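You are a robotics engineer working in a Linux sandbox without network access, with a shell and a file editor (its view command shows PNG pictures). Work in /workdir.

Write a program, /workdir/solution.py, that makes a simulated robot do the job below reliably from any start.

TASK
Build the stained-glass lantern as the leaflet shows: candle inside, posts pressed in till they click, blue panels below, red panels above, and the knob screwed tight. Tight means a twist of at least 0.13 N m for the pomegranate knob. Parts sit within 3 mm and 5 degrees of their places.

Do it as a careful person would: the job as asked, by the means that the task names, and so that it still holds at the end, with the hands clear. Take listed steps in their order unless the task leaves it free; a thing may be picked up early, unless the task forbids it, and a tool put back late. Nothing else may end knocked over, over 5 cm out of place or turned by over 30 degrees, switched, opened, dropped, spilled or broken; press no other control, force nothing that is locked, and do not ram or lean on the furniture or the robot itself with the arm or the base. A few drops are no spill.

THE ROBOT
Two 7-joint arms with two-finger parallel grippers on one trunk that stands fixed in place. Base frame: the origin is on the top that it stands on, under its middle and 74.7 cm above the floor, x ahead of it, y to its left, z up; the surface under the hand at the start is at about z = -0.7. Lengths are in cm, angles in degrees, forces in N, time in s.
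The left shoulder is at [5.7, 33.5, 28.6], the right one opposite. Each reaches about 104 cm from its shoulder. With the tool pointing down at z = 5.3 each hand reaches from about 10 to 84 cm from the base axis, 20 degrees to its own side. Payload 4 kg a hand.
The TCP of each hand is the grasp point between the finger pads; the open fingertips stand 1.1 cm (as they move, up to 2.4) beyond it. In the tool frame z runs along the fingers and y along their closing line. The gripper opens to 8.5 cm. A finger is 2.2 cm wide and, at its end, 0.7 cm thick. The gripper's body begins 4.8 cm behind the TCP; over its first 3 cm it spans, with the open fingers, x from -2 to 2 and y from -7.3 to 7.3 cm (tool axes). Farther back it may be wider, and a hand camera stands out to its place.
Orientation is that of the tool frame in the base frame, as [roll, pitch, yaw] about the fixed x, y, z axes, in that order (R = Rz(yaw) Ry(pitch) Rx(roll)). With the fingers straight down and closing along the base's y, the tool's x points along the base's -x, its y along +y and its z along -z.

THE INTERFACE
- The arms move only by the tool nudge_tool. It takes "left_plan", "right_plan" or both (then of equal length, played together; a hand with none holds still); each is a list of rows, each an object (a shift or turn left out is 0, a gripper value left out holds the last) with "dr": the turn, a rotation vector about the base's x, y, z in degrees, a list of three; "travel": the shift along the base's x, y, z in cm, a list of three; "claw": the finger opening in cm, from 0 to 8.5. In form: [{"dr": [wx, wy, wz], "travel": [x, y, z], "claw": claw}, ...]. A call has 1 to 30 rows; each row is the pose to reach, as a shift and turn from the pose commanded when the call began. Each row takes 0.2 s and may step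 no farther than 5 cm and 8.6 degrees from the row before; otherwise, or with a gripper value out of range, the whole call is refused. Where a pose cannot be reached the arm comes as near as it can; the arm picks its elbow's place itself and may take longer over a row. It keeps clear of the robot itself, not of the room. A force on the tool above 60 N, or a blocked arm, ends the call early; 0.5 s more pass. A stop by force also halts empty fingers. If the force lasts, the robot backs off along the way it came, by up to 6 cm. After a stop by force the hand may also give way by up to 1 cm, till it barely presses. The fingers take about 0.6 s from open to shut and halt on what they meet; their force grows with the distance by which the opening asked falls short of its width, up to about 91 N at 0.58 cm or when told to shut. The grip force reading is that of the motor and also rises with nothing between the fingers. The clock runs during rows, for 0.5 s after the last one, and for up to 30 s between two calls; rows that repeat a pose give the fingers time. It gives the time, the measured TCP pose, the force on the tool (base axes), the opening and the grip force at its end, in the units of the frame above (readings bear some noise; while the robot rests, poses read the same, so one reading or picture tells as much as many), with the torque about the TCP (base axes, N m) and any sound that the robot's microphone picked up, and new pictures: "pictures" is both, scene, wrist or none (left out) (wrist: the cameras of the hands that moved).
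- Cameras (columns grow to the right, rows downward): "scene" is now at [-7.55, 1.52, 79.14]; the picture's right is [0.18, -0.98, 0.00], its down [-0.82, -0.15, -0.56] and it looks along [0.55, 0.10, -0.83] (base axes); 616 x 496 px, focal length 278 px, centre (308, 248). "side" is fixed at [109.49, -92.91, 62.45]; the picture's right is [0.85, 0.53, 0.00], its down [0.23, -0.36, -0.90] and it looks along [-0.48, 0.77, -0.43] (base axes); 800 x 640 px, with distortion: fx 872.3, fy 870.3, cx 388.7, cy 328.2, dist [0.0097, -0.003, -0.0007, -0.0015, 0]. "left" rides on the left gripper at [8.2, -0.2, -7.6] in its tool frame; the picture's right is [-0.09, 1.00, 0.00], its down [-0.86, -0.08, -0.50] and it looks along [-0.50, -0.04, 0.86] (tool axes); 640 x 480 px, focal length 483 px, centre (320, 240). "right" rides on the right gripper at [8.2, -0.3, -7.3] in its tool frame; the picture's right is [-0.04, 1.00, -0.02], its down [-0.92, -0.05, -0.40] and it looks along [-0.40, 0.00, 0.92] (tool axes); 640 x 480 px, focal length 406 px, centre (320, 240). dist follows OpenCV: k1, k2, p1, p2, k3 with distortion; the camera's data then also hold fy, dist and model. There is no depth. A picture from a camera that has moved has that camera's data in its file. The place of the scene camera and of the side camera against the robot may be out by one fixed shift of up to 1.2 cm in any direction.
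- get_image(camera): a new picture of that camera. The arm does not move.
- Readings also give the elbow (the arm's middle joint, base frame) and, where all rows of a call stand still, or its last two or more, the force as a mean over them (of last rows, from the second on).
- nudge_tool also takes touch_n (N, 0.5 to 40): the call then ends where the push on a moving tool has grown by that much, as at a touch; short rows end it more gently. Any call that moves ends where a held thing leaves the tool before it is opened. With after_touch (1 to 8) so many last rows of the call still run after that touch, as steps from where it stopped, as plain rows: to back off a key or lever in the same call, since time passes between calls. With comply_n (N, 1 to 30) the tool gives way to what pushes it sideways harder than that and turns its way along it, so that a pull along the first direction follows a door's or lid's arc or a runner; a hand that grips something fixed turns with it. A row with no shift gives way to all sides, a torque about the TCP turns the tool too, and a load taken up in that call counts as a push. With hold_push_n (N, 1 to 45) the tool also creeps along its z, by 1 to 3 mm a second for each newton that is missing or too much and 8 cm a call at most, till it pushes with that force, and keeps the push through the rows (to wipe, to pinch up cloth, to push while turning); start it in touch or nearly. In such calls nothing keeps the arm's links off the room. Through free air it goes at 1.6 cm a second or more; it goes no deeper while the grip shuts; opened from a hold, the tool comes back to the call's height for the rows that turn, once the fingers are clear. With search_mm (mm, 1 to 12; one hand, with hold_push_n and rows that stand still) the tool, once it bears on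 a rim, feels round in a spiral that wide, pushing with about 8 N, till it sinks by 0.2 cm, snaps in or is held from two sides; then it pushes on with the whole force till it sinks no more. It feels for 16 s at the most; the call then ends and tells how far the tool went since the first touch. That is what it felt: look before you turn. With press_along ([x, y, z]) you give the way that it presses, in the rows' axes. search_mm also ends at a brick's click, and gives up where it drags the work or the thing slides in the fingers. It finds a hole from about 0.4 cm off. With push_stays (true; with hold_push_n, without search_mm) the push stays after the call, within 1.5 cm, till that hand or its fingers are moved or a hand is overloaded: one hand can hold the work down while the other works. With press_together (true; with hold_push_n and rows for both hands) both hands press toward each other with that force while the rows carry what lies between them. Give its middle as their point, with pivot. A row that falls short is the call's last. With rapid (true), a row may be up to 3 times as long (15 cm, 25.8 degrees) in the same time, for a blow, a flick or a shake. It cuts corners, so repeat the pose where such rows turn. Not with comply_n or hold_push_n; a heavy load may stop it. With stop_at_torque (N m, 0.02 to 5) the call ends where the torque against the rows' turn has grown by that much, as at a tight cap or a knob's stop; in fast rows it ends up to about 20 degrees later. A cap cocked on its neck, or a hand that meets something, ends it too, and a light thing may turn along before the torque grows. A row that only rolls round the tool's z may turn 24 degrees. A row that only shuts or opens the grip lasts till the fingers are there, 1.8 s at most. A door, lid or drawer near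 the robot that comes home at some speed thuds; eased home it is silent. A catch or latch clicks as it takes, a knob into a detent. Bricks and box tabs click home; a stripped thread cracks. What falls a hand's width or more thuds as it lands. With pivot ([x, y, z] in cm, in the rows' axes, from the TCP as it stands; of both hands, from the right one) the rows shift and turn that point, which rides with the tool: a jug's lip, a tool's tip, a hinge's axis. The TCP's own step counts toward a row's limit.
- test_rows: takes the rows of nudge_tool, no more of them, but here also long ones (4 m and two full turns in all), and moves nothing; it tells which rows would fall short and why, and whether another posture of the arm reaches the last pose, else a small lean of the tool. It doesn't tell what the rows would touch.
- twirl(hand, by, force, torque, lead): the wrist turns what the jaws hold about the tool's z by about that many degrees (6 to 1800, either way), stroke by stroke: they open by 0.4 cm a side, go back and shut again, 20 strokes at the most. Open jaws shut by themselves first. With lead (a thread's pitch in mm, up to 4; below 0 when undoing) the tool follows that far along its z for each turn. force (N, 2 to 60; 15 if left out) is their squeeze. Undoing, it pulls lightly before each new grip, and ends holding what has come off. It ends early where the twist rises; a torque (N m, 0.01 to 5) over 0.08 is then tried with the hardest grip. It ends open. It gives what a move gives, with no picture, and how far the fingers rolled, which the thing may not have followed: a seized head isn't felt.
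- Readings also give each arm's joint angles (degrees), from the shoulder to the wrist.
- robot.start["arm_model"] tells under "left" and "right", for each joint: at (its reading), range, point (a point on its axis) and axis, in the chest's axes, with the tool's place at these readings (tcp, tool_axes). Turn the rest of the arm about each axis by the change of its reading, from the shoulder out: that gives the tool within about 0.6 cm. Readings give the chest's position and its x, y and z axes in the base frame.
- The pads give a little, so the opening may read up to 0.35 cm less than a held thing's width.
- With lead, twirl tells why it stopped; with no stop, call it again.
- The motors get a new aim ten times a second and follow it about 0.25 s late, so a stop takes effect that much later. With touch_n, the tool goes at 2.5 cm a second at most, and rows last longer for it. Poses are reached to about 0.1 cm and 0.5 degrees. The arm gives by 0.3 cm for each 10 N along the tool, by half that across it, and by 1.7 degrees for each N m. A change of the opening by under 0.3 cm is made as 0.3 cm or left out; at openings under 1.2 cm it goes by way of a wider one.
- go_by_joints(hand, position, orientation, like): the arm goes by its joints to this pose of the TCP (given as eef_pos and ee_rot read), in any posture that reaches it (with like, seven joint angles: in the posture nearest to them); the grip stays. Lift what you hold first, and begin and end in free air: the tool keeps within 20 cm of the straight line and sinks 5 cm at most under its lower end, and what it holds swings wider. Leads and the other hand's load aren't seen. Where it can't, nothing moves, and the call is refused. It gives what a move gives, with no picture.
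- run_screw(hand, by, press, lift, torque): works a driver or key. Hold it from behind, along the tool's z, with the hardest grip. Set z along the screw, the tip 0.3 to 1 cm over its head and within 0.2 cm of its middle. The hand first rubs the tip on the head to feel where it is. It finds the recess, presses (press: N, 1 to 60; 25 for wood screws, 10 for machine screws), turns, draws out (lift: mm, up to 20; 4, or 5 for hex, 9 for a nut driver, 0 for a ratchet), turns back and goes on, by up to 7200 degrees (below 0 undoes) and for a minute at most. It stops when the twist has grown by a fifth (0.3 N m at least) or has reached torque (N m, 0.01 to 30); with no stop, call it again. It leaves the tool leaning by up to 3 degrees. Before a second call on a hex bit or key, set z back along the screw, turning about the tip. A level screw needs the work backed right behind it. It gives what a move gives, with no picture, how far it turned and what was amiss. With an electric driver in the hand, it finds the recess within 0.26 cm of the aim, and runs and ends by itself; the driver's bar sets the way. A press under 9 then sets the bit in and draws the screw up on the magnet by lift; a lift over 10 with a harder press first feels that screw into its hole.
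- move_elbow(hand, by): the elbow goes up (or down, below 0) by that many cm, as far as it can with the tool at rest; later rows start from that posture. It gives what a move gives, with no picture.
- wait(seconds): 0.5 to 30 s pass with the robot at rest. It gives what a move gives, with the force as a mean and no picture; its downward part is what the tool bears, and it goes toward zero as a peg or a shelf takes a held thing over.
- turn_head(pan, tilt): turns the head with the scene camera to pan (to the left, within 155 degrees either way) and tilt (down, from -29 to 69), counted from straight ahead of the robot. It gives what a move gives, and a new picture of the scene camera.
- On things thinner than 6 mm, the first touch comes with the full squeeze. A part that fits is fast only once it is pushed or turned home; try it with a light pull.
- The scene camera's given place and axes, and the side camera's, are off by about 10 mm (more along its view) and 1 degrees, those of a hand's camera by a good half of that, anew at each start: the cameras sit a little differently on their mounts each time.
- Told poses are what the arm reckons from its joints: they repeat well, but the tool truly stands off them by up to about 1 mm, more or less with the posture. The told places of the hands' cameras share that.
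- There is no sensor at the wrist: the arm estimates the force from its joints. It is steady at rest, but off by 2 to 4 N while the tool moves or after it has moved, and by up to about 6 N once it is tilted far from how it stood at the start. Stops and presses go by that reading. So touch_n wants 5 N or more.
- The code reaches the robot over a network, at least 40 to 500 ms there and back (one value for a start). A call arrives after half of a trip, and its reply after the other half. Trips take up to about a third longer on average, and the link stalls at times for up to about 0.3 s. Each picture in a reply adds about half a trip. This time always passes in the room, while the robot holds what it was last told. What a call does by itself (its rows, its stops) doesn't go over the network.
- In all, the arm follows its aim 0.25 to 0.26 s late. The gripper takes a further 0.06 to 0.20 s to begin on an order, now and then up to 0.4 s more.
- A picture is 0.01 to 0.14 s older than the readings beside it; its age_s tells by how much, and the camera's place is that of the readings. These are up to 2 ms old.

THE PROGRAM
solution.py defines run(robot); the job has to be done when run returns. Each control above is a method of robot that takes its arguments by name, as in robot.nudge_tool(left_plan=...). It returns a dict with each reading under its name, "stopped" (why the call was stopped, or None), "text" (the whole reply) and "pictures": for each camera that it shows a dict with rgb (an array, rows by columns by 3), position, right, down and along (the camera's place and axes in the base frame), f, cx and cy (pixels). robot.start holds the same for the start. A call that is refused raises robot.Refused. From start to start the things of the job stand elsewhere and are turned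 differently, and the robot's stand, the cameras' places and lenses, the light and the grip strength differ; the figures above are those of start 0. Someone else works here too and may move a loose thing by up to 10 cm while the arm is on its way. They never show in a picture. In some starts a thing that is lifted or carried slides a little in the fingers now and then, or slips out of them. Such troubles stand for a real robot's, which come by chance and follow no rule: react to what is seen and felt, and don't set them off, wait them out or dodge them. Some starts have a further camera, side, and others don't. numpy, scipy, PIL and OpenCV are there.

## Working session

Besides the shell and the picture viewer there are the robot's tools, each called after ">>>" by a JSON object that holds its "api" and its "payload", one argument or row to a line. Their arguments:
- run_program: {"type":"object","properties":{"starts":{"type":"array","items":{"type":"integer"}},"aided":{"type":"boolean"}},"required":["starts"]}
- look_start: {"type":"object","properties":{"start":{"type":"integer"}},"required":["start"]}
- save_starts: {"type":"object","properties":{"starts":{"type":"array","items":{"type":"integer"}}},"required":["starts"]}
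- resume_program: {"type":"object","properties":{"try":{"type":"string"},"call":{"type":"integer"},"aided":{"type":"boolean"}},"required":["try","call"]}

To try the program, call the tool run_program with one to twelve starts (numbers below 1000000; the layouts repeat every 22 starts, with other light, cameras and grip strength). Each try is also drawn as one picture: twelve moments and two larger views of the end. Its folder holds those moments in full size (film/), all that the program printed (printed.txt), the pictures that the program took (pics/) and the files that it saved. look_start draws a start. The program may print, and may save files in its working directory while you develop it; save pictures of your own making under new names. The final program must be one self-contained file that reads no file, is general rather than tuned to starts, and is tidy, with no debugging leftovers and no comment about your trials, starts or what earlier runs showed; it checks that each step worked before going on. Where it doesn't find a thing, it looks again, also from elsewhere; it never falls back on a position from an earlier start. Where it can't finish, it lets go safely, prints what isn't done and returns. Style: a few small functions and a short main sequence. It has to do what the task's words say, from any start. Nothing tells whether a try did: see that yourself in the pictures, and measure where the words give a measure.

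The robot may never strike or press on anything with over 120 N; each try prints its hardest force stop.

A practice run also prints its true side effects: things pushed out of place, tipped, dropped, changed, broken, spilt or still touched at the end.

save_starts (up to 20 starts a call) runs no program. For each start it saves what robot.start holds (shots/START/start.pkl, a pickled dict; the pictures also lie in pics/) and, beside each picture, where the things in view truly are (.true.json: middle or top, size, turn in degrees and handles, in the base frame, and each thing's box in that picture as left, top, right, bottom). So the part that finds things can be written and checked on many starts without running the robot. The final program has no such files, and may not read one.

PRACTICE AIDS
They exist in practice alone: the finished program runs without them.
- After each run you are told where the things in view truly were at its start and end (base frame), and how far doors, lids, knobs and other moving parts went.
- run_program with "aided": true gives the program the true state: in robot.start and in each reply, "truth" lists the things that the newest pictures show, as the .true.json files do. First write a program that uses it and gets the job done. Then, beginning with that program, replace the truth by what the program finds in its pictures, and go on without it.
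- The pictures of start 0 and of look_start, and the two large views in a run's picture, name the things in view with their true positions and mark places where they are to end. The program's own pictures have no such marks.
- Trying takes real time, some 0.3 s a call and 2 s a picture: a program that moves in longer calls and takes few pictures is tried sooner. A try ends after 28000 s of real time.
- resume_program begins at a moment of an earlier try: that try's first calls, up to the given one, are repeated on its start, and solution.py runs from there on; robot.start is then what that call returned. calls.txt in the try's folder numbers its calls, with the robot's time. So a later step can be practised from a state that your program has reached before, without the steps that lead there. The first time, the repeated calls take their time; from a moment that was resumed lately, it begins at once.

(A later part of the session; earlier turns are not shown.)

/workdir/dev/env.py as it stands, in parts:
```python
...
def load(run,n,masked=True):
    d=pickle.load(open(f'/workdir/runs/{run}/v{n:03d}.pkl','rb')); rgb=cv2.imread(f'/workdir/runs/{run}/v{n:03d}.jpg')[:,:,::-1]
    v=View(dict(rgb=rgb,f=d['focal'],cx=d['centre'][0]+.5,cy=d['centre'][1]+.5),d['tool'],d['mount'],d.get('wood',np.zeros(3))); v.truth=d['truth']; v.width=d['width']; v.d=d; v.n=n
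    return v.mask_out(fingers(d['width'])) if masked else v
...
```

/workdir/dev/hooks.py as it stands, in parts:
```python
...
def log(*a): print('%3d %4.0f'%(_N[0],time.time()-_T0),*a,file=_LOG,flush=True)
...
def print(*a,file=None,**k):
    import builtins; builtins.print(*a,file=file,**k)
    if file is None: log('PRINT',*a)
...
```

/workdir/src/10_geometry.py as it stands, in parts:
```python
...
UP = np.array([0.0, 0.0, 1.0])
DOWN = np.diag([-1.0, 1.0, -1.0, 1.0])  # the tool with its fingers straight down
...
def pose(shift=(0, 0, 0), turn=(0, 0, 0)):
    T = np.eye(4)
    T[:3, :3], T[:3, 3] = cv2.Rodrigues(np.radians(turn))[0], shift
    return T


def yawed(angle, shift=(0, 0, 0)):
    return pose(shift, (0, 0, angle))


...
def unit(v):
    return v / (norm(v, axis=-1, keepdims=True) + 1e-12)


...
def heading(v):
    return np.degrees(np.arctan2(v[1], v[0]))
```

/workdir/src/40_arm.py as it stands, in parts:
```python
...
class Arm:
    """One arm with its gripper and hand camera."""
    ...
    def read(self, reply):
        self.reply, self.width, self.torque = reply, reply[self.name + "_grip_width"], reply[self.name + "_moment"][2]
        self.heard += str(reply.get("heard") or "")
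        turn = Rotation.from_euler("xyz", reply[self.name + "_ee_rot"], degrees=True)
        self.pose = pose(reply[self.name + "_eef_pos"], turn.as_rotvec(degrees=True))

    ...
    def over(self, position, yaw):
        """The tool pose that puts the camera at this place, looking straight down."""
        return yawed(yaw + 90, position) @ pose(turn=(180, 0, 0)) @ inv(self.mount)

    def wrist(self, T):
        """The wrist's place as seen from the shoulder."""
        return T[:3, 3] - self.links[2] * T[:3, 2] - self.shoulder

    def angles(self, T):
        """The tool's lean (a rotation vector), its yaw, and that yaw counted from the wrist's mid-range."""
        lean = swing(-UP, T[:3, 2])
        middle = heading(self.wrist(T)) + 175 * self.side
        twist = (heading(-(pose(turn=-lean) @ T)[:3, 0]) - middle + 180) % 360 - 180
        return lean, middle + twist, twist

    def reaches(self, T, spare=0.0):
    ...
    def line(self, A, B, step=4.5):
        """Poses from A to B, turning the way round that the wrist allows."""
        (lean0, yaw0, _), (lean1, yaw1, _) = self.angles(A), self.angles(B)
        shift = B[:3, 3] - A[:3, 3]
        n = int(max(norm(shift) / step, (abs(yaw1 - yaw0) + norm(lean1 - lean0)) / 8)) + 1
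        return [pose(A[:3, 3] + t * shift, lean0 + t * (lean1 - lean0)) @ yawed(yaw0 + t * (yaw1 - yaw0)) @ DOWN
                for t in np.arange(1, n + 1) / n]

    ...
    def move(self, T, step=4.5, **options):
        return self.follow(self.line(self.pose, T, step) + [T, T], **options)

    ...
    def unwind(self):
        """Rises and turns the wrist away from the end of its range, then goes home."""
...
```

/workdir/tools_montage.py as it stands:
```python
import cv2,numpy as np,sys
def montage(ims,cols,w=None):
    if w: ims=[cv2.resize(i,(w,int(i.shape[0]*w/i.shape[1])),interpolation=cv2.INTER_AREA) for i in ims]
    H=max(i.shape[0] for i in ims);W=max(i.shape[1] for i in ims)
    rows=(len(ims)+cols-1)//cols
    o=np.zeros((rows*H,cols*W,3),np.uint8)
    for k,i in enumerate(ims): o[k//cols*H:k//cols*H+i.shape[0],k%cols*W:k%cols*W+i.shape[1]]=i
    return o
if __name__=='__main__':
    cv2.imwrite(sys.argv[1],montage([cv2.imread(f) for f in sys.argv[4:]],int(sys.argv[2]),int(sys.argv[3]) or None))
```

```bash
cd /workdir && python -c "
import pickle,numpy as np
np.set_printoptions(precision=3,suppress=True,linewidth=200)
s=pickle.load(open('shots/0/start.pkl','rb'))
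for h in ('left','right'):
    m=s['arm_model'][h]
    for k,v in m.items(): print(h,k,np.array(v).tolist() if k!='x' else v)
print([k for k in s])
print(s['text'][:1500])
"; head -c 1500 runs/016_start24/calls.txt; ls runs/016_start24 | grep -v -E "^[vos][0-9]"
```

```text
left at [-28.49, 33.46, -68.25, 85.28, 31.13, 82.17, 139.36]
left range [[-175.0, 175.0], [-126.0, 126.0], [-175.0, 175.0], [2.0, 145.0], [-175.0, 175.0], [-117.0, 117.0], [-175.0, 175.0]]
left point [[6.0, 33.0, -12.83], [5.74, 33.47, 0.0], [15.63, 39.57, 17.56], [25.51, 44.65, 35.43], [40.86, 30.77, 32.95], [48.82, 23.92, 31.52], [48.83, 23.9, 14.77]]
left axis [[0.0, 0.0, -1.0], [-0.477, 0.8789, 0.0], [0.4846, 0.263, 0.8343], [0.5043, 0.6953, -0.5121], [0.7523, -0.6449, -0.1349], [0.6509, 0.7592, 0.0002], [0.0011, -0.0007, -1.0]]
left slides [False, False, False, False, False, False, False]
left tcp [48.84, 23.89, 0.57]
left tool_axes [[-1.0, -0.0005, -0.0011], [-0.0005, 1.0, -0.0007], [0.0011, -0.0007, -1.0]]
right at [-3.44, 18.45, -39.23, 86.63, 11.76, 79.11, 143.34]
right range [[-175.0, 175.0], [-126.0, 126.0], [-175.0, 175.0], [2.0, 145.0], [-175.0, 175.0], [-117.0, 117.0], [-175.0, 175.0]]
right point [[6.0, -33.0, -12.83], [5.97, -33.54, 0.0], [12.58, -34.57, 19.96], [18.87, -34.46, 40.04], [34.96, -21.74, 36.23], [43.3, -15.53, 34.23], [43.29, -15.52, 17.48]]
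right axis [[0.0, 0.0, 1.0], [0.06, 0.9982, 0.0], [-0.3159, 0.019, -0.9486], [-0.5524, 0.8092, 0.2002], [-0.7886, -0.5851, 0.189], [-0.5959, 0.8031, 0.0], [0.0, 0.0, 1.0]]
right slides [False, False, False, False, False, False, False]
right tcp [43.29, -15.52, 3.28]
right tool_axes [[-1.0, 0.0014, 0.0], [0.0014, 1.0, 0.0], [0.0, 0.0, -1.0]]
['stopped', 'text', 'time_s', 'left_eef_pos', 'left_ee_rot', 'left_wrist_force', 'left_moment', 'left_grip_width', 'left_gripper_force', 'left_joint angles', 'left_elbow', 'right_eef_pos', 'right_ee_rot', 'right_wrist_force', 'right_moment', 'right_grip_width', 'right_gripper_force', 'right_joint angles', 'right_elbow', 'chest position', 'chest axes', 'head pan, tilt', 'pictures', 'arm_model']
time_s: 0.0
left_eef_pos: [48.85, 23.88, 29.16]
left_ee_rot: [180.0, 0.1, 180.0]
left_wrist_force: [0.0, 0.0, 0.0]
left_moment: [0.0, 0.0, 0.0]
left_grip_width: 8.53
left_gripper_force: 0.0
left_joint angles: [-28.5, 33.5, -68.2, 85.3, 31.1, 82.2, 139.4]
left_elbow: [25.51, 44.7, 63.99]
right_eef_pos: [43.29, -15.52, 31.87]
right_ee_rot: [180.0, 0.0, 179.9]
right_wrist_force: [0.0, 0.0, 0.0]
right_moment: [0.0, 0.0, 0.0]
right_grip_width: 8.53
right_gripper_force: 0.1
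right_joint angles: [-3.4, 18.5, -39.2, 86.6, 11.8, 79.1, 143.3]
right_elbow: [18.88, -34.49, 68.59]
chest position: [-0.01, 0.01, 28.6]
chest axes: [[1.0, 0.0, 0.0], [0.0, 1.0, 0.0], [0.0, 0.0, 1.0]]
head pan, tilt: [10.2, 56.3]
1 3.2 s nudge_tool
2 6.7 s nudge_tool
3 9.7 s nudge_tool
4 13.2 s nudge_tool
5 15.3 s nudge_tool
6 15.5 s get_image
7 17.4 s nudge_tool
8 17.6 s get_image
9 19.5 s nudge_tool
10 19.7 s get_image
11 21.7 s nudge_tool
12 21.9 s get_image
13 23.8 s nudge_tool
14 24.0 s get_image
15 26.0 s nudge_tool
16 26.1 s get_image
17 28.1 s nudge_tool
18 28.3 s get_image
19 30.2 s nudge_tool
20 30.4 s get_image
21 32.4 s nudge_tool
22 32.5 s get_image
23 34.5 s nudge_tool
24 34.6 s get_image
25 36.6 s nudge_tool
26 36.8 s get_image
27 38.7 s nudge_tool
28 38.9 s get_image
29 52.3 s nudge_tool
30 52.5 s get_image
31 56.5 s nudge_tool
32 56.7 s get_image
33 61.2 s nudge_tool
34 61.4 s get_image
35 65.6 s nudge_tool
36 65.7 s get_image
37 71.7 s nudge_tool
38 73.5 s nudge_tool
39 73.7 s get_image
40 75.7 s nudge_tool
41 75.8 s get_image
42 77.8 s nudge_tool
43 78.0 s get_image
44 80.0 s nudge_tool
45 80.1 s get_image
46 82.1 s nudge_tool
47 82.3 s get_image
48 84.2 s nudge_tool
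49 84.4 s get_image
50 86.3 s nudge_tool
51 86.6 s get_image
52 88.5 s nudge_tool
53 88.7 s get_image
54 90.9 s nudge_tool
55 91.0 s get_image
56 93.0 s nudge_tool
57 93.2 s get_image
58 95.1 s nudge_tool
59 95.3 s get_image
60 97.2 s nudge_tool
61 97.4 s get_image
62 107.4 s nudge_tool
63 107.5 s get_image
64 111.5 s nudge_tool
65 111.6 s get_image
66 116.0 s nudge_tool
67 116.2 s get_image
68 120.1 s nudge_tool
69 120.3 s get_image
70 127.2 s nudge_tool
71 161.1 s nudge_tool
72 161.3 s get_image
73 164.3 s nudge_tool
calls.txt
film
film.png
log.txt
pics
printed.txt
solution.py
```

```bash
cd /workdir && cat build.sh && mkdir -p tmp && cat > tmp/e1.py <<'EOF'
def swivel(arm):
    w=unit(arm.wrist(arm.pose)); e=np.array(arm.reply[arm.name+'_elbow'])-arm.shoulder
    e=unit(e-w*(e@w)); u=unit(UP-w*w[2]); return np.degrees(np.arctan2(np.cross(u,e)@w,u@e))
def st(arm,tag):
    t=[l for l in arm.reply['text'].split('\n') if not l.startswith(('left_','right_','left joints','right joints','chest','head ','time_s'))]
    log(tag,arm.pose[:3,3].round(1),np.round(arm.reply[arm.name+'_joint angles']).astype(int),'sw %.0f'%swivel(arm),'tw %.0f'%arm.angles(arm.pose)[2],'t %.0f'%arm.reply['time_s'],' '.join(t)[:200])
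def _run(robot):
    arms=[Arm(robot,'left'),Arm(robot,'right')]
    for a in arms: st(a,'start'); a.unwind(); st(a,'home')
    arm=arms[1]
    for y, x in [(y, x) for y, way in ((54, 1), (37, -1), (20, 1), (3, -1)) for x in (31, 46, 61)[::way]]:
        arm.move(arm.over((x, y * arm.side, 48), 180 * arm.side), claw=8.5); st(arm,'survey')
    rng=np.random.default_rng(0)
    def rnd():
        while True:
            T=pose((rng.uniform(20,65),rng.uniform(-50,5),rng.uniform(28,36)),(rng.uniform(-20,20),rng.uniform(-20,20),0))@yawed(rng.uniform(0,360))@DOWN
            if all(arm.reaches(P) for P in arm.line(arm.pose,T)): return T
    for i in range(14): arm.move(rnd()); st(arm,'rnd')
    arm.read(robot.move_elbow(hand='right',by=20)); st(arm,'elbow')
    def gbj(T):
        arm.read(robot.go_by_joints(hand=arm.name,position=T[:3,3].tolist(),orientation=Rotation.from_matrix(T[:3,:3]).as_euler('xyz',degrees=True).tolist(),like=[heading(arm.wrist(T))*-arm.side,10,0,90,0,80,0]))
    gbj(arm.home); st(arm,'gbj')
    for i in range(14):
        arm.move(rnd()); st(arm,'rnd')
        try: arm.read(robot.move_elbow(hand='right',by=20)); st(arm,'   elbow')
        except robot.Refused: pass
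    for i in range(8):
        arm.move(rnd()); st(arm,'rnd')
        try: gbj(arm.pose); st(arm,'   gbj')
        except robot.Refused: pass
EOF
./build.sh tmp/e1.py
```

```text
#!/bin/sh
cd /workdir; cat src/[0-9]*.py dev/hooks.py $1 > solution.py; python -m py_compile solution.py
```

>>> {"api": "run_program", "payload": {
  "starts": [23],
  "aided": true
}}

```text
start 23: the program ran to its end; ended at 259 s after 82 calls; force stops 0; side effects: none; picture: runs/017_start23/film.png
truly, at the start (base frame, cm): lantern base middle [49.7, -15.7, 0.9], turned -64.0 degrees; lantern candle middle [46.0, 4.5, 2.8], turned 28.0 degrees; blue lattice panel middle [61.5, -49.8, 3.7], turned -98.0 degrees; red lattice panel middle [59.4, -36.2, 3.7], turned 87.0 degrees; cross rail middle [34.5, -58.5, 0.1], turned 97.0 degrees; blue lattice panel middle [51.4, -49.0, 3.7], turned 97.0 degrees; red lattice panel middle [49.8, -36.2, 3.7], turned 85.0 degrees; cross rail middle [37.8, -34.5, 0.8], turned 90.0 degrees; blue lattice panel middle [53.9, -36.0, 3.7], turned -93.0 degrees; red lattice panel middle [62.1, -37.4, 3.7], turned -101.0 degrees; cross rail middle [40.6, -53.6, 0.8], turned -30.0 degrees; blue lattice panel middle [56.9, -48.7, 3.7], turned 87.0 degrees; red lattice panel middle [46.0, -48.8, 3.7], turned -89.0 degrees; cross rail middle [43.9, -34.7, 0.8], turned -130.0 degrees; top frame middle [63.1, 8.0, 0.9], turned -96.0 degrees; lantern roof middle [66.2, 19.9, 3.4], turned 93.0 degrees
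truly, at the end (base frame, cm): lantern base middle [49.7, -15.7, 0.9], turned -64.0 degrees; lantern candle middle [46.3, 4.5, 2.8], turned 28.0 degrees; blue lattice panel middle [61.5, -49.8, 3.7], turned -98.0 degrees; red lattice panel middle [59.4, -36.2, 3.7], turned 87.0 degrees; cross rail middle [34.5, -58.5, 0.1], turned 97.0 degrees; blue lattice panel middle [51.4, -49.0, 3.7], turned 97.0 degrees; red lattice panel middle [49.8, -36.2, 3.7], turned 85.0 degrees; cross rail middle [37.9, -34.4, 0.8], turned 90.0 degrees; blue lattice panel middle [53.9, -36.0, 3.7], turned -93.0 degrees; red lattice panel middle [62.2, -37.4, 3.7], turned -101.0 degrees; cross rail middle [40.6, -53.5, 0.8], turned -30.0 degrees; blue lattice panel middle [57.0, -48.7, 3.7], turned 87.0 degrees; red lattice panel middle [46.0, -48.8, 3.7], turned -89.0 degrees; cross rail middle [43.9, -34.7, 0.8], turned -131.0 degrees; top frame middle [63.3, 8.1, 0.9], turned -96.0 degrees; lantern roof middle [66.3, 20.0, 3.4], turned 93.0 degrees
calls 82 wall 179
```

```bash
cd /workdir && grep -E " (start|home|survey|rnd|elbow|gbj) \[|REFUSED" runs/017_start23/log.txt | cut -c1-200
```

```text
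  0    0 start [45.9 -3.6 35.9] [ 29  36 -32  51  18  97 127] sw -23 tw -132 t 0 
  2    4 home [33.9 50.  40. ] [-14   1  18  89   0  90  42] sw -0 tw -36 t 7 
  2    4 start [ 43.3 -46.7  28.7] [  24   19   60   96  -17   75 -140] sw -22 tw -165 t 0 
  4   10 home [ 33.9 -50.   40. ] [ 2  1 34 89 -1 90 43] sw -1 tw 36 t 14 
  5   11 survey [ 26.  -54.9  37.7] [ -2 -22  42 110   3  69  43] sw 30 tw 62 t 16 
  6   12 survey [ 41.1 -55.1  37.8] [  5  -2  45  99 -11  64  44] sw 2 tw 35 t 18 
  7   13 survey [ 56.  -55.   37.7] [  1  19  42  79 -25  68  43] sw -16 tw 22 t 20 
  8   15 survey [ 56.  -38.   37.7] [28 11 41 88 -9 62 14] sw -10 tw -1 t 22 
  9   16 survey [ 41.  -38.1  37.7] [ 36 -14  33 108  13  63  -6] sw 13 tw 2 t 24 
 10   17 survey [ 26.1 -38.1  37.8] [ 30 -36  15 118  18  77 -17] sw 38 tw 13 t 26 
 11   18 survey [ 26.  -20.9  37.8] [ 26 -23 -18 113  11  75 -44] sw -18 tw -65 t 28 
 12   20 survey [ 41.  -21.   37.7] [ 21  -5  -8 103  14  66 -34] sw -1 tw -37 t 30 
 13   21 survey [ 56.1 -21.   37.7] [ 16  13  -4  82  12  65 -24] sw 2 tw -25 t 32 
 14   22 survey [55.9 -4.  37.8] [ 35  25  -6  66  20  75 -43] sw 4 tw -44 t 34 
 15   24 survey [41.1 -4.1 37.7] [ 45  11  -9  86  22  74 -58] sw 3 tw -58 t 36 
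 16   25 survey [26.  -4.  37.7] [ 56   2 -18  96  23  81 -78] sw 1 tw -80 t 38 
 17   29 rnd [ 48.6 -35.2  28.4] [  9  28   0  78  17  90 136] sw 1 tw 133 t 43 
 18   32 rnd [ 58.6 -48.1  33.9] [  1  46  29  37  -3 110  36] sw -22 tw 18 t 48 
 19   34 rnd [ 33.5 -26.8  28.2] [ 38   7  15 107  10  79  27] sw -2 tw 22 t 51 
 20   35 rnd [ 47.7 -28.9  36. ] [  8  21  25  76 -25  98  70] sw -11 tw 56 t 53 
 21   38 rnd [ 51.  -28.5  29. ] [ 32  26  51  85 -29  82 -47] sw -24 tw -74 t 58 
 22   40 rnd [41.8 -1.1 35.5] [ 68  32  50  62 -20 100 -89] sw -30 tw -113 t 60 
 23   43 rnd [ 46.8 -31.4  31.2] [ 18   8  34 101 -24  67  68] sw -6 tw 50 t 65 
 24   47 rnd [23.8 -4.2 34.2] [ 49  17  -5  83  -4  98 146] sw 3 tw 142 t 71 
 26   55 rnd [ 35.1 -41.7  31.6] [  -2   -4   29  111  -15   71 -125] sw 3 tw -134 t 83 
 28   60 rnd [ 38.2 -39.1  28.8] [ 11  -1  27 112  -6  62  80] sw 1 tw 72 t 90 
 29   63 rnd [28.9  1.8 30.9] [ 52  28 -13  73   8  96  90] sw 8 tw 89 t 95 
 30   64 rnd [39.8  2.6 32. ] [ 36  31 -19  64   8  92 126] sw 12 tw 127 t 97 
 31   66 rnd [ 62.7 -24.7  34. ] [ 9 39  2 44 -2 98 95] sw -0 tw 89 t 100 
 32   68 rnd [38.6 -9.6 33.8] [ 23  -2  -7 108  -9  53  57] sw -1 tw 46 t 103 
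 33   69 elbow [38.6 -9.6 33.8] [ 23  -2  -7 108  -9  53  57] sw -1 tw 46 t 104 right hand out of reach, approached as far as the arm can: row 1
 34   72 gbj [ 34. -50.  40.] [-42   2 -11  87   0  91  41] sw 1 tw 36 t 108 
 35   75 rnd [56.1  0.8 30.1] [ 17  48 -49  47  35  94 105] sw 40 tw 116 t 113 
 36   77    elbow [56.1  0.8 30.1] [ 26  42 -20  48  13  89 115] sw 16 tw 116 t 115 right hand out of reach, approached as far as the arm can: row 1
 37   79 rnd [21.8 -9.7 33. ] [ 32  15 -33  92   8  97 119] sw 11 tw 122 t 118 
 38   80    elbow [21.8 -9.7 32.9] [ 32  15 -33  92   8  97 119] sw 11 tw 122 t 118 right hand out of reach, approached as far as the arm can: row 1
 40   86 rnd [ 35.5 -26.4  35.7] [   3   -9   -7  106   -2   73 -103] sw -2 tw -111 t 128 
 41   87    elbow [ 35.4 -26.3  35.7] [   3   -9   -7  106   -2   73 -103] sw -2 tw -111 t 129 right hand out of reach, approached as far as the arm can: row 1
 42   90 rnd [ 60.  -37.6  29. ] [-4 36 -8 60 13 88 16] sw 6 tw 14 t 134 
 43   91    elbow [ 60.  -37.6  29. ] [-4 36 -8 60 13 88 16] sw 6 tw 14 t 135 right hand out of reach, approached as far as the arm can: row 1
 44   93 rnd [ 56.5 -19.2  30.3] [  9  43 -16  47  10 105  25] sw 14 tw 25 t 137 
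 45   93    elbow [ 56.5 -19.2  30.3] [  9  43 -16  47  10 105  25] sw 14 tw 25 t 138 right hand out of reach, approached as far as the arm can: row 1
 46   96 rnd [38.2  0.1 28.3] [ 10  19 -42  94   8  59  67] sw 16 tw 72 t 142 
 47   97    elbow [38.2  0.  28.3] [ 18  17 -30  95   3  58  72] sw 11 tw 72 t 143 right hand out of reach, approached as far as the arm can: row 1
 48   99 rnd [ 20.4 -29.9  28.6] [ -1 -31   0 131  -6  70  76] sw -2 tw 66 t 146 
 49  100    elbow [ 20.5 -29.9  28.6] [ -1 -30   0 131  -6  70  76] sw -2 tw 66 t 147 right hand out of reach, approached as far as the arm can: row 1
 50  103 rnd [ 62.5 -43.   34.9] [  0  32   1  57  17  85 -25] sw 0 tw -30 t 151 
 51  104    elbow [ 62.5 -43.   34.9] [  0  32   1  58  17  85 -25] sw 0 tw -30 t 152 right hand out of reach, approached as far as the arm can: row 1
 52  108 rnd [42.   3.7 34.2] [ 32  33 -40  63  32  94  64] sw 26 tw 73 t 158 
 53  109    elbow [42.   3.7 34.2] [48 28 -8 64 16 89 75] sw 6 tw 73 t 160 right hand out of reach, approached as far as the arm can: row 1
 55  115 rnd [ 59.6 -21.9  30.8] [ 22  29  36  76 -38  78 -97] sw -19 tw -120 t 169 
 56  116    elbow [ 59.6 -21.9  30.8] [  16   28   26   76  -33   76 -100] sw -13 tw -120 t 170 right hand out of reach, approached as far as the arm can: row 1
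 57  117 rnd [ 58.7 -36.4  29.1] [   6   40   31   56  -23   99 -102] sw -21 tw -119 t 172 
 58  118    elbow [ 58.7 -36.4  29.1] [   2   39   20   55  -17   97 -106] sw -13 tw -119 t 173 right hand out of reach, approached as far as the arm can: row 1
 59  122 rnd [37.8  0.1 32.4] [ 40  14 -14  89  12  68 -48] sw 5 tw -48 t 178 
 60  122    elbow [37.8  0.1 32.5] [ 40  14 -14  89  12  68 -48] sw 5 tw -48 t 179 right hand out of reach, approached as far as the arm can: row 1
 61  125 rnd [ 43.6 -45.1  35.9] [ 61 -14  74 103   6  62 111] sw 19 tw 119 t 183 
 62  126    elbow [ 43.6 -45.1  35.9] [ 53  -9  71 103  -1  62 118] sw 12 tw 119 t 185 right hand out of reach, approached as far as the arm can: row 1
 63  128 rnd [ 46.1 -16.8  35.7] [60 26 47 72 -2 94 72] sw -24 tw 50 t 187 
 64  129    elbow [ 46.  -16.9  35.7] [56 25 40 72  1 94 70] sw -20 tw 50 t 188 right hand out of reach, approached as far as the arm can: row 1
 65  133 rnd [ 28.  -28.7  28.5] [ 52 -31  27 132  15  58 -70] sw 32 tw -43 t 194 
 66  136    gbj [ 27.9 -28.7  28.5] [-29 -24 -14 130 -21  61 -14] sw -16 tw -43 t 198 
 67  138 rnd [ 23.4 -46.1  35. ] [-56 -11 -10 108  -6  86 -74] sw -3 tw -84 t 202 
 68  140    gbj [ 23.4 -46.1  35. ] [-94 -14 -38 107 -11  88 -63] sw -16 tw -84 t 204 
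 70  146 rnd [ 50.3 -32.5  33.7] [-38  35 -75  77  36  93  72] sw 45 tw 96 t 212 
 71  147    gbj [ 50.3 -32.5  33.6] [-38  34 -73  77  34  92  73] sw 43 tw 96 t 213 
 72  149 rnd [ 24.2 -18.2  29.5] [ -60   37 -127  121   26   72  100] sw 54 tw 145 t 216 
 73  157    gbj [ 24.1 -18.2  29.5] [116 -38  47 123  25  73  99] sw 56 tw 145 t 225 
 74  160 rnd [28.3  3.  34.4] [ 93  35  78  76 -38 106  15] sw -47 tw -20 t 230 
 75  163    gbj [28.3  3.  34.4] [ 57  21   9  75 -12  93 -12] sw -4 tw -20 t 234 
 76  166 rnd [49.4  0.3 28.5] [ 51  27  30  80 -25  68 -80] sw -15 tw -101 t 239 
 77  167    gbj [49.5  0.4 28.5] [ 61  30  47  80 -34  72 -73] sw -26 tw -101 t 240 
 79  172 rnd [ 36.3 -27.1  32.4] [ 39   1  14 104  16  78 150] sw -0 tw 148 t 249 
 80  176    gbj [ 36.3 -27.1  32.3] [ -36   39 -106  102   45  104  107] sw 57 tw 148 t 256 
 81  178 rnd [53.5 -3.1 29. ] [  4  60 -81  47  46 105 117] sw 71 tw 143 t 258 
 82  179    gbj [53.5 -3.2 29.1] [  4  59 -80  47  45 105 118] sw 70 tw 143 t 259 
```

```bash
cd /workdir && sed -n 92,125p runs/016_start24/log.txt | cut -c1-330; ls runs/016_start24/v2[45]*.jpg; python dev/m.py 3 1500 "(0,0,640,480)" runs/016_start24/v24[3-9].jpg runs/016_start24/v25[0-3].jpg; cat dev/m.py dev/env.py dev/ed.py
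```

```text
225  476     r  {'touch_n': 6} [51.93, 6.79, 10.11] F [0.8, -1.1, 1.1] w 0.48 50.6 stopped in row 16: touch
225  476    left [ 0.03  0.02 -0.04] of 15.1
226  477     r  {} [51.93, 6.79, 10.11] F [0.9, -0.9, 0.6] w 2.48 0.1 
231  483   fit check_seat 0.68 d[-0.    0.    0.03] r[-0.2 -0.1  0.2] 
231  483 ADVANCE blue panel
235  489   fit inspect 0.74 d[-0.    0.02  0.01] r[-0. -0.  0.] [0.74 0.74 0.74]
235  490   plan right blue panel SEAT grasp [0.00 0.00 3.97] y180.0 t0.0 open 2.5 from [46.63 -17.95 4.10] y-86.2 t0.0 to [54.82 -2.65 6.19] y-162.7 t0.0
237  493     r  {'touch_n': 7} [46.64, -17.96, 8.09] F [-0.5, -0.3, 0.6] w 2.48 0.1 
238  495     r  {} [46.64, -17.96, 8.09] F [-0.3, -0.3, 0.6] w 0.48 50.7 
239  496     r  {} [46.65, -17.94, 10.63] F [0.0, -0.5, 0.0] w 0.0 42.7 stopped in row 5: the held thing left the tool; the commanded pose is now the measured one
240  497     r  {} [46.66, -17.93, 10.63] F [-0.2, -0.6, 0.1] w 2.48 0.1 
241  498   TROUBLE in carry_out a part slipped from the right hand
241  498   TROUBLE in advance a part slipped from the right hand
241  498 PRINT Looking again: a part slipped from the right hand
253  531   review [243, 245, 247, 249, 251, 253] missing {'blue panel': 1, 'red panel': 2} base [53.32 2.13 0.08] y17.4 t0.0 []
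278  616   review [256, 258, 260, 262, 264, 266, 268, 270, 272, 274, 276, 278] missing {'red panel': 2} base [53.30 2.15 0.08] y17.4 t0.0 [('blue panel', '[64.35 -17.89 2.26] y87.8 t90.0'), ('red panel', '[53.03 -17.96 2.65] y89.5 t87.3')]
304  680   review [282, 284, 286, 288, 290, 292, 294, 296, 298, 300, 302, 304] missing {} base [53.48 2.07 0.08] y17.3 t0.0 [('red panel', '[55.78 -17.39 2.09] y175.4 t81.0'), ('red panel', '[55.87 23.98 1.32] y106.5 t89.8')]
304  680 ADVANCE blue panel
309  702   fit inspect 0.73 d[-0.08 -0.03 -0.03] r[ 0.1 -0.  -0.1] [0.73 0.73 0.73]
309  702   plan right blue panel SEAT grasp [0.00 0.00 3.97] y180.0 t0.0 open 2.5 from [57.12 -32.20 4.10] y-87.1 t0.0 to [54.94 -2.64 6.19] y-162.7 t0.0
311  706     r  {'touch_n': 7} [57.11, -32.22, 8.08] F [1.1, -1.5, 0.9] w 2.44 0.0 
312  707     r  {} [57.12, -32.22, 8.08] F [1.3, -1.5, 1.0] w 0.48 50.8 
314  712     r  {} [55.37, -7.38, 27.48] F [-0.9, -0.7, 1.2] w 0.48 50.2 right hand out of reach, approached as far as the arm can: row 14 (row 14: joint 1 at its end (1 is at the shoulder); short by 1.8 cm and 4.0 degrees)
316  719     r  {'touch_n': 6} [57.2, -32.22, 8.09] F [1.0, 1.1, -0.4] w 0.48 50.3 stopped in row 16: touch
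316  719    left [0.08 0.   0.01] of 2.0
317  720     r  {} [57.2, -32.22, 8.09] F [1.3, 0.8, -1.0] w 2.48 0.0 
318  722   TROUBLE in carry_out the right arm could not get to [55. -3. 28.]
318  722   TROUBLE in advance the right arm could not get to [55. -3. 28.]
318  722 PRINT Looking again: the right arm could not get to [55. -3. 28.]
323  729     r  {} [56.31, -7.93, 20.86] F [0.7, 0.9, 0.8] w 8.53 0.1 right hand out of reach, approached as far as the arm can: row 5 (row 5: joint 1 at its end (1 is at the shoulder); short by 2.2 cm and 6.0 degrees)
323  729 PRINT Stopped: the right arm could not get to [56. -6. 21.]
323  729 PRINT Not done: blue panel, rail, red panel, frame, roof, knob
323  729 PRINT calls 323 wall 729
runs/016_start24/v243.jpg
runs/016_start24/v245.jpg
runs/016_start24/v247.jpg
runs/016_start24/v249.jpg
runs/016_start24/v251.jpg
runs/016_start24/v253.jpg
runs/016_start24/v256.jpg
runs/016_start24/v258.jpg
import sys,cv2,numpy as np
# usage: m.py cols width crop files...
cols=int(sys.argv[1]); w=int(sys.argv[2]); crop=eval(sys.argv[3]); ims=[]
for f in sys.argv[4:]:
    im=cv2.imread(f)
    if crop: H,W=im.shape[:2]; im=im[int(crop[1]*H):int(crop[3]*H),int(crop[0]*W):int(crop[2]*W)]
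    im=cv2.resize(im,(w,int(w*im.shape[0]/im.shape[1])),interpolation=cv2.INTER_AREA); ims.append(im)
h=max(i.shape[0] for i in ims); ims=[cv2.copyMakeBorder(i,0,h-i.shape[0],0,0,0) for i in ims]
while len(ims)%cols: ims.append(ims[0]*0)
cv2.imwrite('/tmp/m.png',np.vstack([np.hstack(ims[i:i+cols]) for i in range(0,len(ims),cols)]))
import sys,glob,pickle,time,os
sys.path[:0]=['/workdir']
from tools_montage import montage
for _f in sorted(glob.glob('/workdir/src/[0-9]*.py')): exec(compile(open(_f).read(),_f,'exec'))
np.set_printoptions(precision=3,suppress=True,linewidth=160)
def canvas(view,z=2,gain=1.3):
    im=(255*(view.image[:,:,::-1].clip(0,255)/255)**(1/gain)).astype('u1')
    return cv2.resize(im,None,fx=z,fy=z,interpolation=cv2.INTER_CUBIC)
def draw(view,shape,T,im=None,z=2,col=(0,255,0),M=None):
    if im is None: im=canvas(view,z)
    if M is None: M=inv(view.camera)@T
    for u in view.pixels(M,shape.points[shape.visible(inv(M)[:3,3])]):
        u=np.round((u+.5)*z-.5).astype(int)
        if abs(u).max()<1e4: cv2.circle(im,tuple(u),1 if z>2 else 0,col,-1)
    return im
def crop(view,shape,T,size=600,margin=12):
    u=view.pixels(inv(view.camera)@T,shape.points); u=u.clip([0,0],[640,480]); c=(u.max(0)+u.min(0))/2; h=(u.max(0)-u.min(0)).max()/2+margin
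    z=size/(2*h); im=draw(view,shape,T,z=z); im=cv2.copyMakeBorder(im,size,size,size,size,0)
    x,y=((c-h)*z).astype(int)+size
    return im[y:y+size,x:x+size]
def oldview(f,fix,w=8.53):
    p=pickle.load(open(f,'rb')); tool=np.eye(4); tool[:3,:3]=p['R']; tool[:3,3]=p['p']
    return View(p,tool,inv(tool)@camera_pose(p)@fix,w)
def show(T): return '[%.2f %.2f %.2f] yaw %.1f tilt %.1f'%(*T[:3,3],heading(T[:3,0]),np.degrees(np.arccos(np.clip(T[2,2],-1,1))))

def load(run,n,masked=True):
    d=pickle.load(open(f'/workdir/runs/{run}/v{n:03d}.pkl','rb')); rgb=cv2.imread(f'/workdir/runs/{run}/v{n:03d}.jpg')[:,:,::-1]
    v=View(dict(rgb=rgb,f=d['focal'],cx=d['centre'][0]+.5,cy=d['centre'][1]+.5),d['tool'],d['mount'],d.get('wood',np.zeros(3))); v.truth=d['truth']; v.width=d['width']; v.d=d; v.n=n
    return v.mask_out(fingers(d['width'])) if masked else v
def dshow(A,B): s,t=change(A,B); return 'd%s r%s'%(s.round(3),t.round(2))
def table_of(run,n):
    s=pickle.load(open(f'/workdir/runs/{run}/s{n:03d}.pkl','rb')); t=Table(s['base'],s['size'],[]); t.level=s['level']
    for k in ('built','loose','fixtures'): setattr(t,k,[Thing(t.kinds[n],*T) for n,*T in s[k]])
    t.s=s; return t
def sub(f,a,b,n=1):
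    s=open(f).read(); assert a in s,(f,a); open(f,'w').write(s.replace(a,b) if n==0 else s.replace(a,b,n))
def between(f,a,b,new):
    s=open(f).read(); i=s.index(a); j=s.index(b,i) if b else len(s); open(f,'w').write(s[:i]+new+s[j:])
```

View /tmp/m.png

```text
read_image /tmp/m.png failed: ret.returncode=1, ret.stderr=b'convert: the picture is 4500x2250 pixels; each side may be at most 4096\n'
```

```bash
cd /workdir && python dev/m.py 3 600 None runs/016_start24/v24[3-9].jpg runs/016_start24/v25[0-3].jpg
```

```text
(no output)
```

View /tmp/m.png

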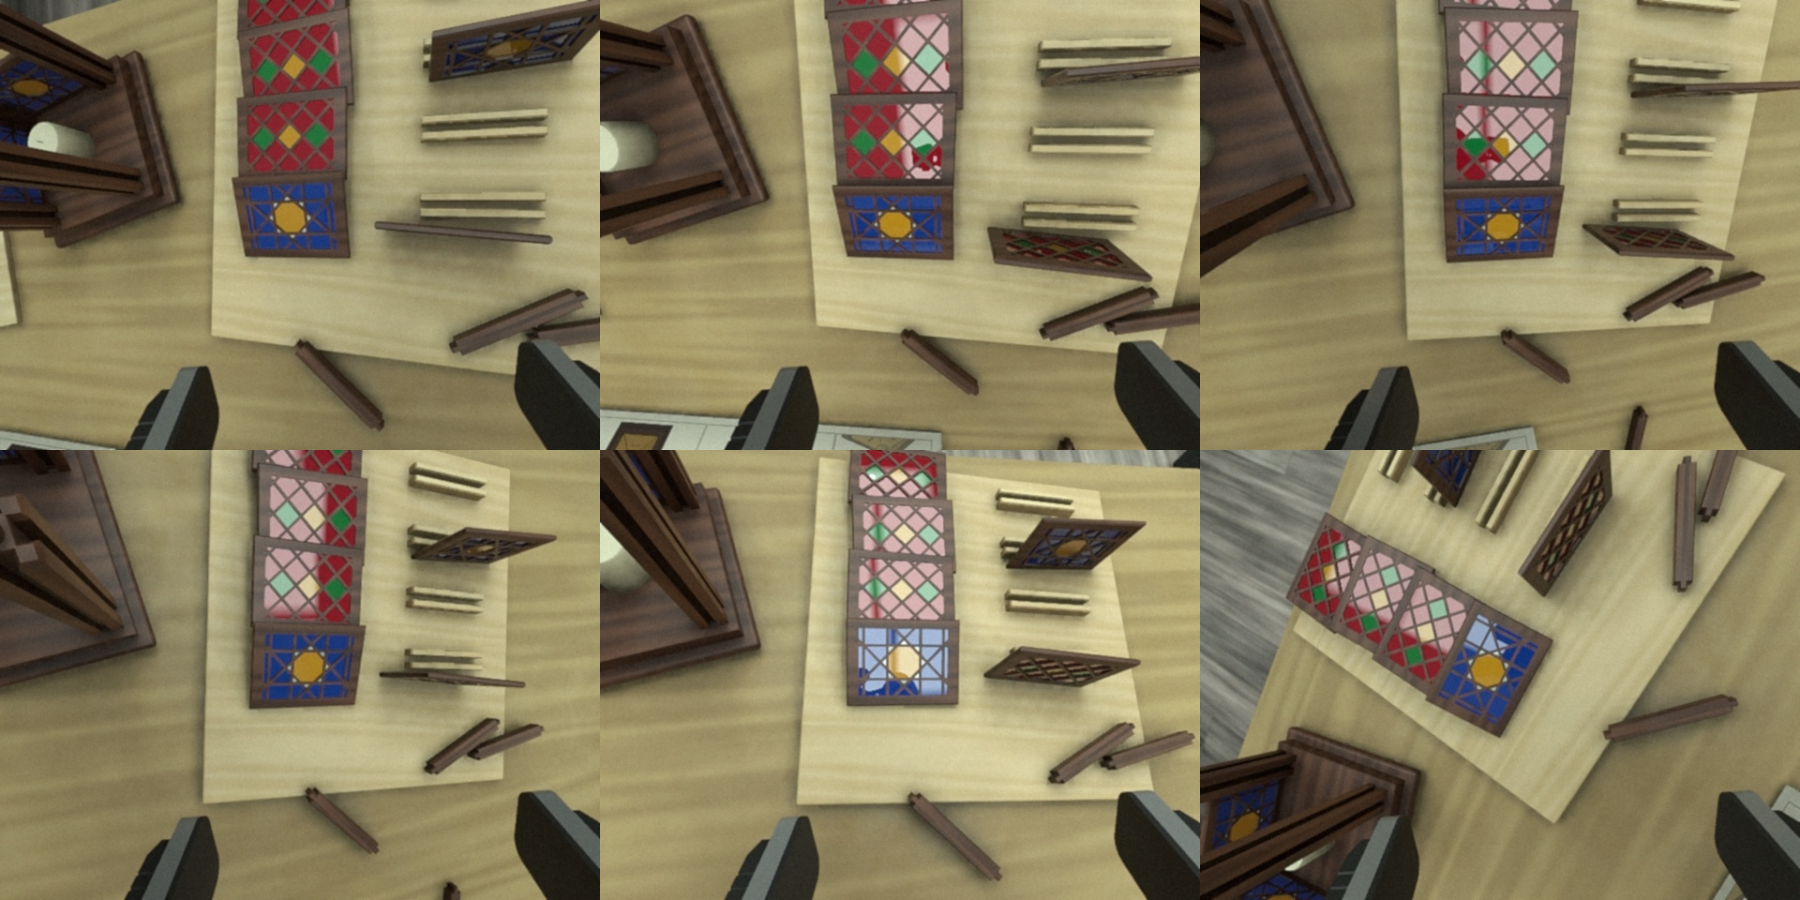

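```bash
cd /workdir && export OMP_NUM_THREADS=1 OPENBLAS_NUM_THREADS=1 && cat > tmp/a.py <<'EOF'
from dev.env import *
R='016_start24'
for n in (233,253,304):
    v=load(R,n)
    print(n)
    for x in v.truth or []:
        if 'panel' in x['name']: print({k:(np.round(v,2) if k!='name' and v is not None and not isinstance(v,(dict,str)) else v) for k,v in x.items() if k not in ('box','handles','boxes')})
EOF
PYTHONPATH=. python tmp/a.py | cut -c1-260; python dev/m.py 2 800 "(0.3,0,0.7,0.65)" runs/016_start24/v243.jpg runs/016_start24/v249.jpg
```

```text
Traceback (most recent call last):
  File "/workdir/tmp/a.py", line 1, in <module>
    from dev.env import *
  File "/workdir/dev/env.py", line 3, in <module>
    from tools_montage import montage
  File "/workdir/tools_montage.py", line 1, in <module>
    import cv2,numpy as np,sys
ModuleNotFoundError: No module named 'cv2'
```

View /tmp/m.png

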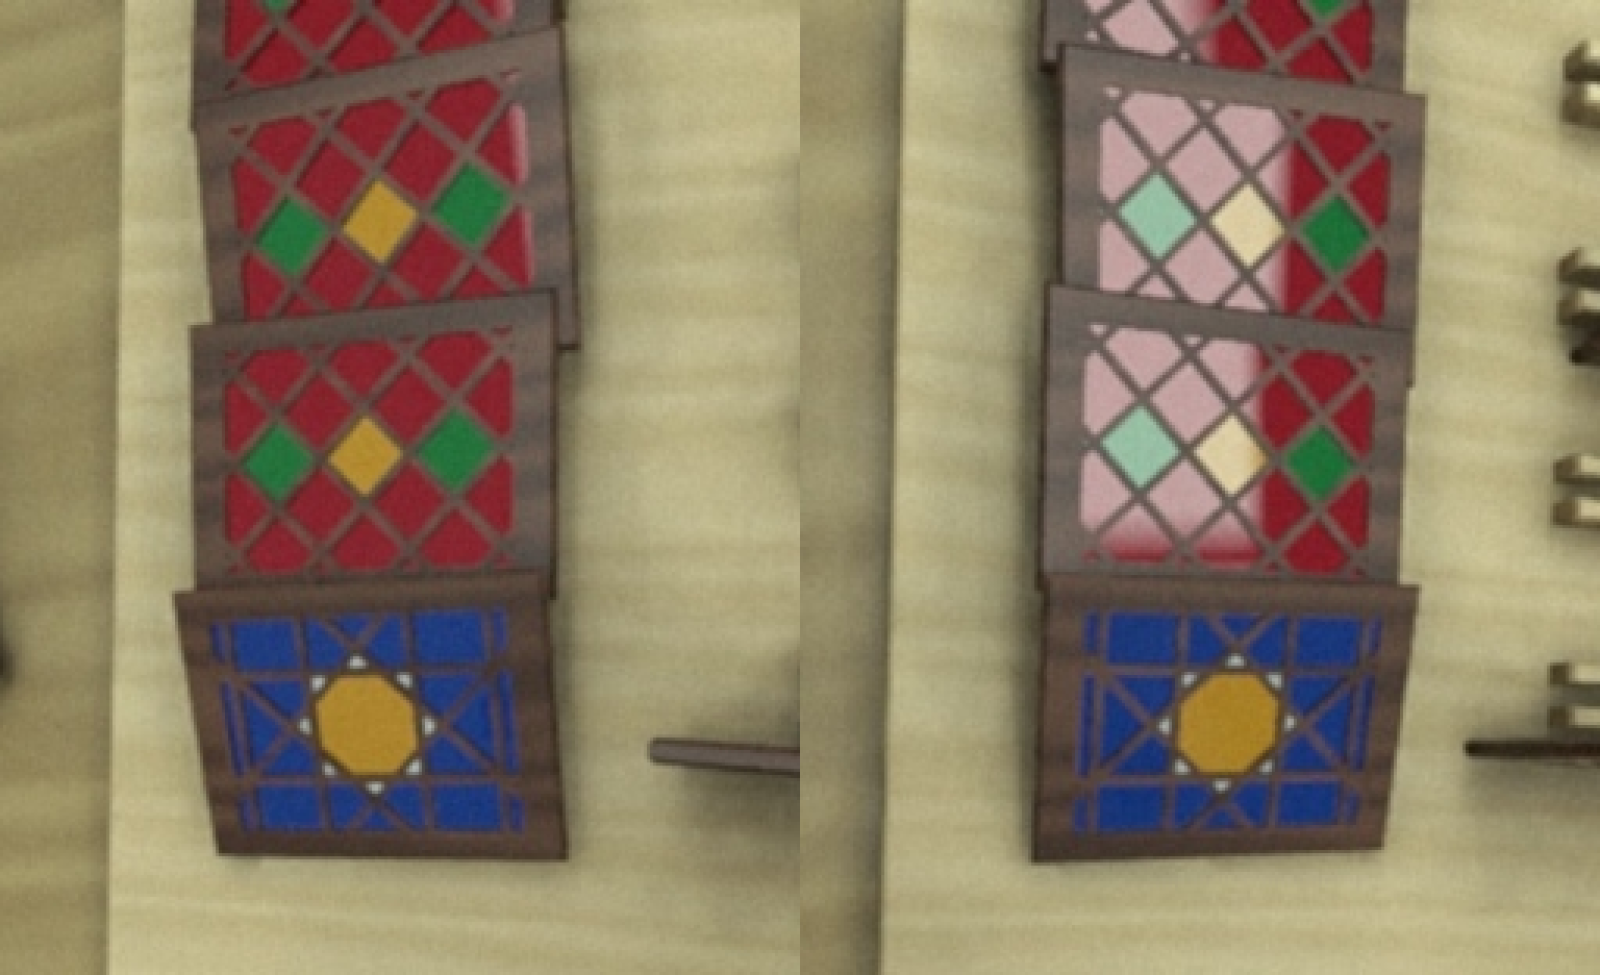

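```bash
cd /workdir && export OMP_NUM_THREADS=1 OPENBLAS_NUM_THREADS=1 && sed -i '1s/.*/import sys; sys.path.insert(0,"dev")\nfrom env import */' tmp/a.py && python tmp/a.py | cut -c1-260
```

```text
233
{'name': 'blue lattice panel', 'centre': array([ 57.1, -32.3,   4. ]), 'size': array([8.7, 0.5, 6.6]), 'yaw': np.float64(-87.0), 'tilt': np.int64(0), 'foot_top_z': array([0.7, 7.3])}
{'name': 'red lattice panel', 'centre': array([ 56.9, -18.4,   4. ]), 'size': array([8.7, 0.5, 6.6]), 'yaw': np.float64(79.0), 'tilt': np.int64(0), 'foot_top_z': array([0.7, 7.3])}
{'name': 'blue lattice panel', 'centre': array([51.9,  6.6,  6.1]), 'size': array([8.7, 0.5, 6.6]), 'yaw': np.float64(17.0), 'tilt': np.int64(0), 'foot_top_z': array([2.8, 9.4])}
{'name': 'red lattice panel', 'centre': array([ 61.9, -18. ,   4. ]), 'size': array([8.7, 0.5, 6.6]), 'yaw': np.float64(-106.0), 'tilt': np.int64(0), 'foot_top_z': array([0.7, 7.3])}
{'name': 'blue lattice panel', 'centre': array([ 46.7, -18.1,   4. ]), 'size': array([8.7, 0.5, 6.6]), 'yaw': np.float64(-86.0), 'tilt': np.int64(0), 'foot_top_z': array([0.7, 7.3])}
{'name': 'red lattice panel', 'centre': array([ 50.9, -18.3,   4. ]), 'size': array([8.7, 0.5, 6.6]), 'yaw': np.float64(96.0), 'tilt': np.int64(0), 'foot_top_z': array([0.7, 7.3])}
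{'name': 'blue lattice panel', 'centre': array([58.2,  3.4,  6.1]), 'size': array([8.7, 0.5, 6.6]), 'yaw': np.float64(107.0), 'tilt': np.int64(0), 'foot_top_z': array([2.8, 9.4])}
{'name': 'red lattice panel', 'centre': array([ 46.2, -29.2,   4. ]), 'size': array([8.7, 0.5, 6.6]), 'yaw': np.float64(-95.0), 'tilt': np.int64(0), 'foot_top_z': array([0.7, 7.3])}
253
{'name': 'blue lattice panel', 'centre': array([ 57.1, -32.3,   4. ]), 'size': array([8.7, 0.5, 6.6]), 'yaw': np.float64(-87.0), 'tilt': np.int64(0), 'foot_top_z': array([0.7, 7.3])}
{'name': 'red lattice panel', 'centre': array([ 58.5, -18.4,   2.2]), 'size': array([8.7, 0.5, 6.6]), 'yaw': np.float64(92.0), 'tilt': np.int64(81), 'foot_top_z': array([1.4, 2.9])}
{'name': 'blue lattice panel', 'centre': array([51.9,  6.6,  6.1]), 'size': array([8.7, 0.5, 6.6]), 'yaw': np.float64(17.0), 'tilt': np.int64(0), 'foot_top_z': array([2.8, 9.4])}
{'name': 'red lattice panel', 'centre': array([ 64.5, -18.1,   2.1]), 'size': array([8.7, 0.5, 6.6]), 'yaw': np.float64(-92.0), 'tilt': np.int64(90), 'foot_top_z': array([1.8, 2.3])}
{'name': 'blue lattice panel', 'centre': array([ 47.2, -18. ,   2. ]), 'size': array([8.7, 0.5, 6.6]), 'yaw': np.float64(-89.0), 'tilt': np.int64(71), 'foot_top_z': array([0.7, 3.3])}
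{'name': 'red lattice panel', 'centre': array([ 53.3, -18. ,   2.1]), 'size': array([8.7, 0.5, 6.6]), 'yaw': np.float64(89.0), 'tilt': np.int64(86), 'foot_top_z': array([1.7, 2.6])}
{'name': 'blue lattice panel', 'centre': array([58.2,  3.4,  6.1]), 'size': array([8.7, 0.5, 6.6]), 'yaw': np.float64(107.0), 'tilt': np.int64(0), 'foot_top_z': array([2.8, 9.4])}
{'name': 'red lattice panel', 'centre': array([ 46.2, -29.2,   4. ]), 'size': array([8.7, 0.5, 6.6]), 'yaw': np.float64(-95.0), 'tilt': np.int64(0), 'foot_top_z': array([0.7, 7.3])}
304
{'name': 'blue lattice panel', 'centre': array([ 57.1, -32.3,   4. ]), 'size': array([8.7, 0.5, 6.6]), 'yaw': np.float64(-87.0), 'tilt': np.int64(0), 'foot_top_z': array([0.7, 7.3])}
{'name': 'red lattice panel', 'centre': array([ 58.5, -18.4,   2.2]), 'size': array([8.7, 0.5, 6.6]), 'yaw': np.float64(92.0), 'tilt': np.int64(81), 'foot_top_z': array([1.4, 2.9])}
{'name': 'blue lattice panel', 'centre': array([51.9,  6.6,  6.1]), 'size': array([8.7, 0.5, 6.6]), 'yaw': np.float64(17.0), 'tilt': np.int64(0), 'foot_top_z': array([2.8, 9.4])}
{'name': 'red lattice panel', 'centre': array([ 64.5, -18.1,   2.1]), 'size': array([8.7, 0.5, 6.6]), 'yaw': np.float64(-92.0), 'tilt': np.int64(90), 'foot_top_z': array([1.8, 2.3])}
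{'name': 'blue lattice panel', 'centre': array([ 47.2, -18. ,   2. ]), 'size': array([8.7, 0.5, 6.6]), 'yaw': np.float64(-89.0), 'tilt': np.int64(71), 'foot_top_z': array([0.7, 3.3])}
{'name': 'red lattice panel', 'centre': array([ 53.3, -18. ,   2.1]), 'size': array([8.7, 0.5, 6.6]), 'yaw': np.float64(89.0), 'tilt': np.int64(86), 'foot_top_z': array([1.7, 2.6])}
{'name': 'blue lattice panel', 'centre': array([58.2,  3.4,  6.1]), 'size': array([8.7, 0.5, 6.6]), 'yaw': np.float64(107.0), 'tilt': np.int64(0), 'foot_top_z': array([2.8, 9.4])}
{'name': 'red lattice panel', 'centre': array([ 46.2, -29.2,   4. ]), 'size': array([8.7, 0.5, 6.6]), 'yaw': np.float64(-95.0), 'tilt': np.int64(0), 'foot_top_z': array([0.7, 7.3])}
```

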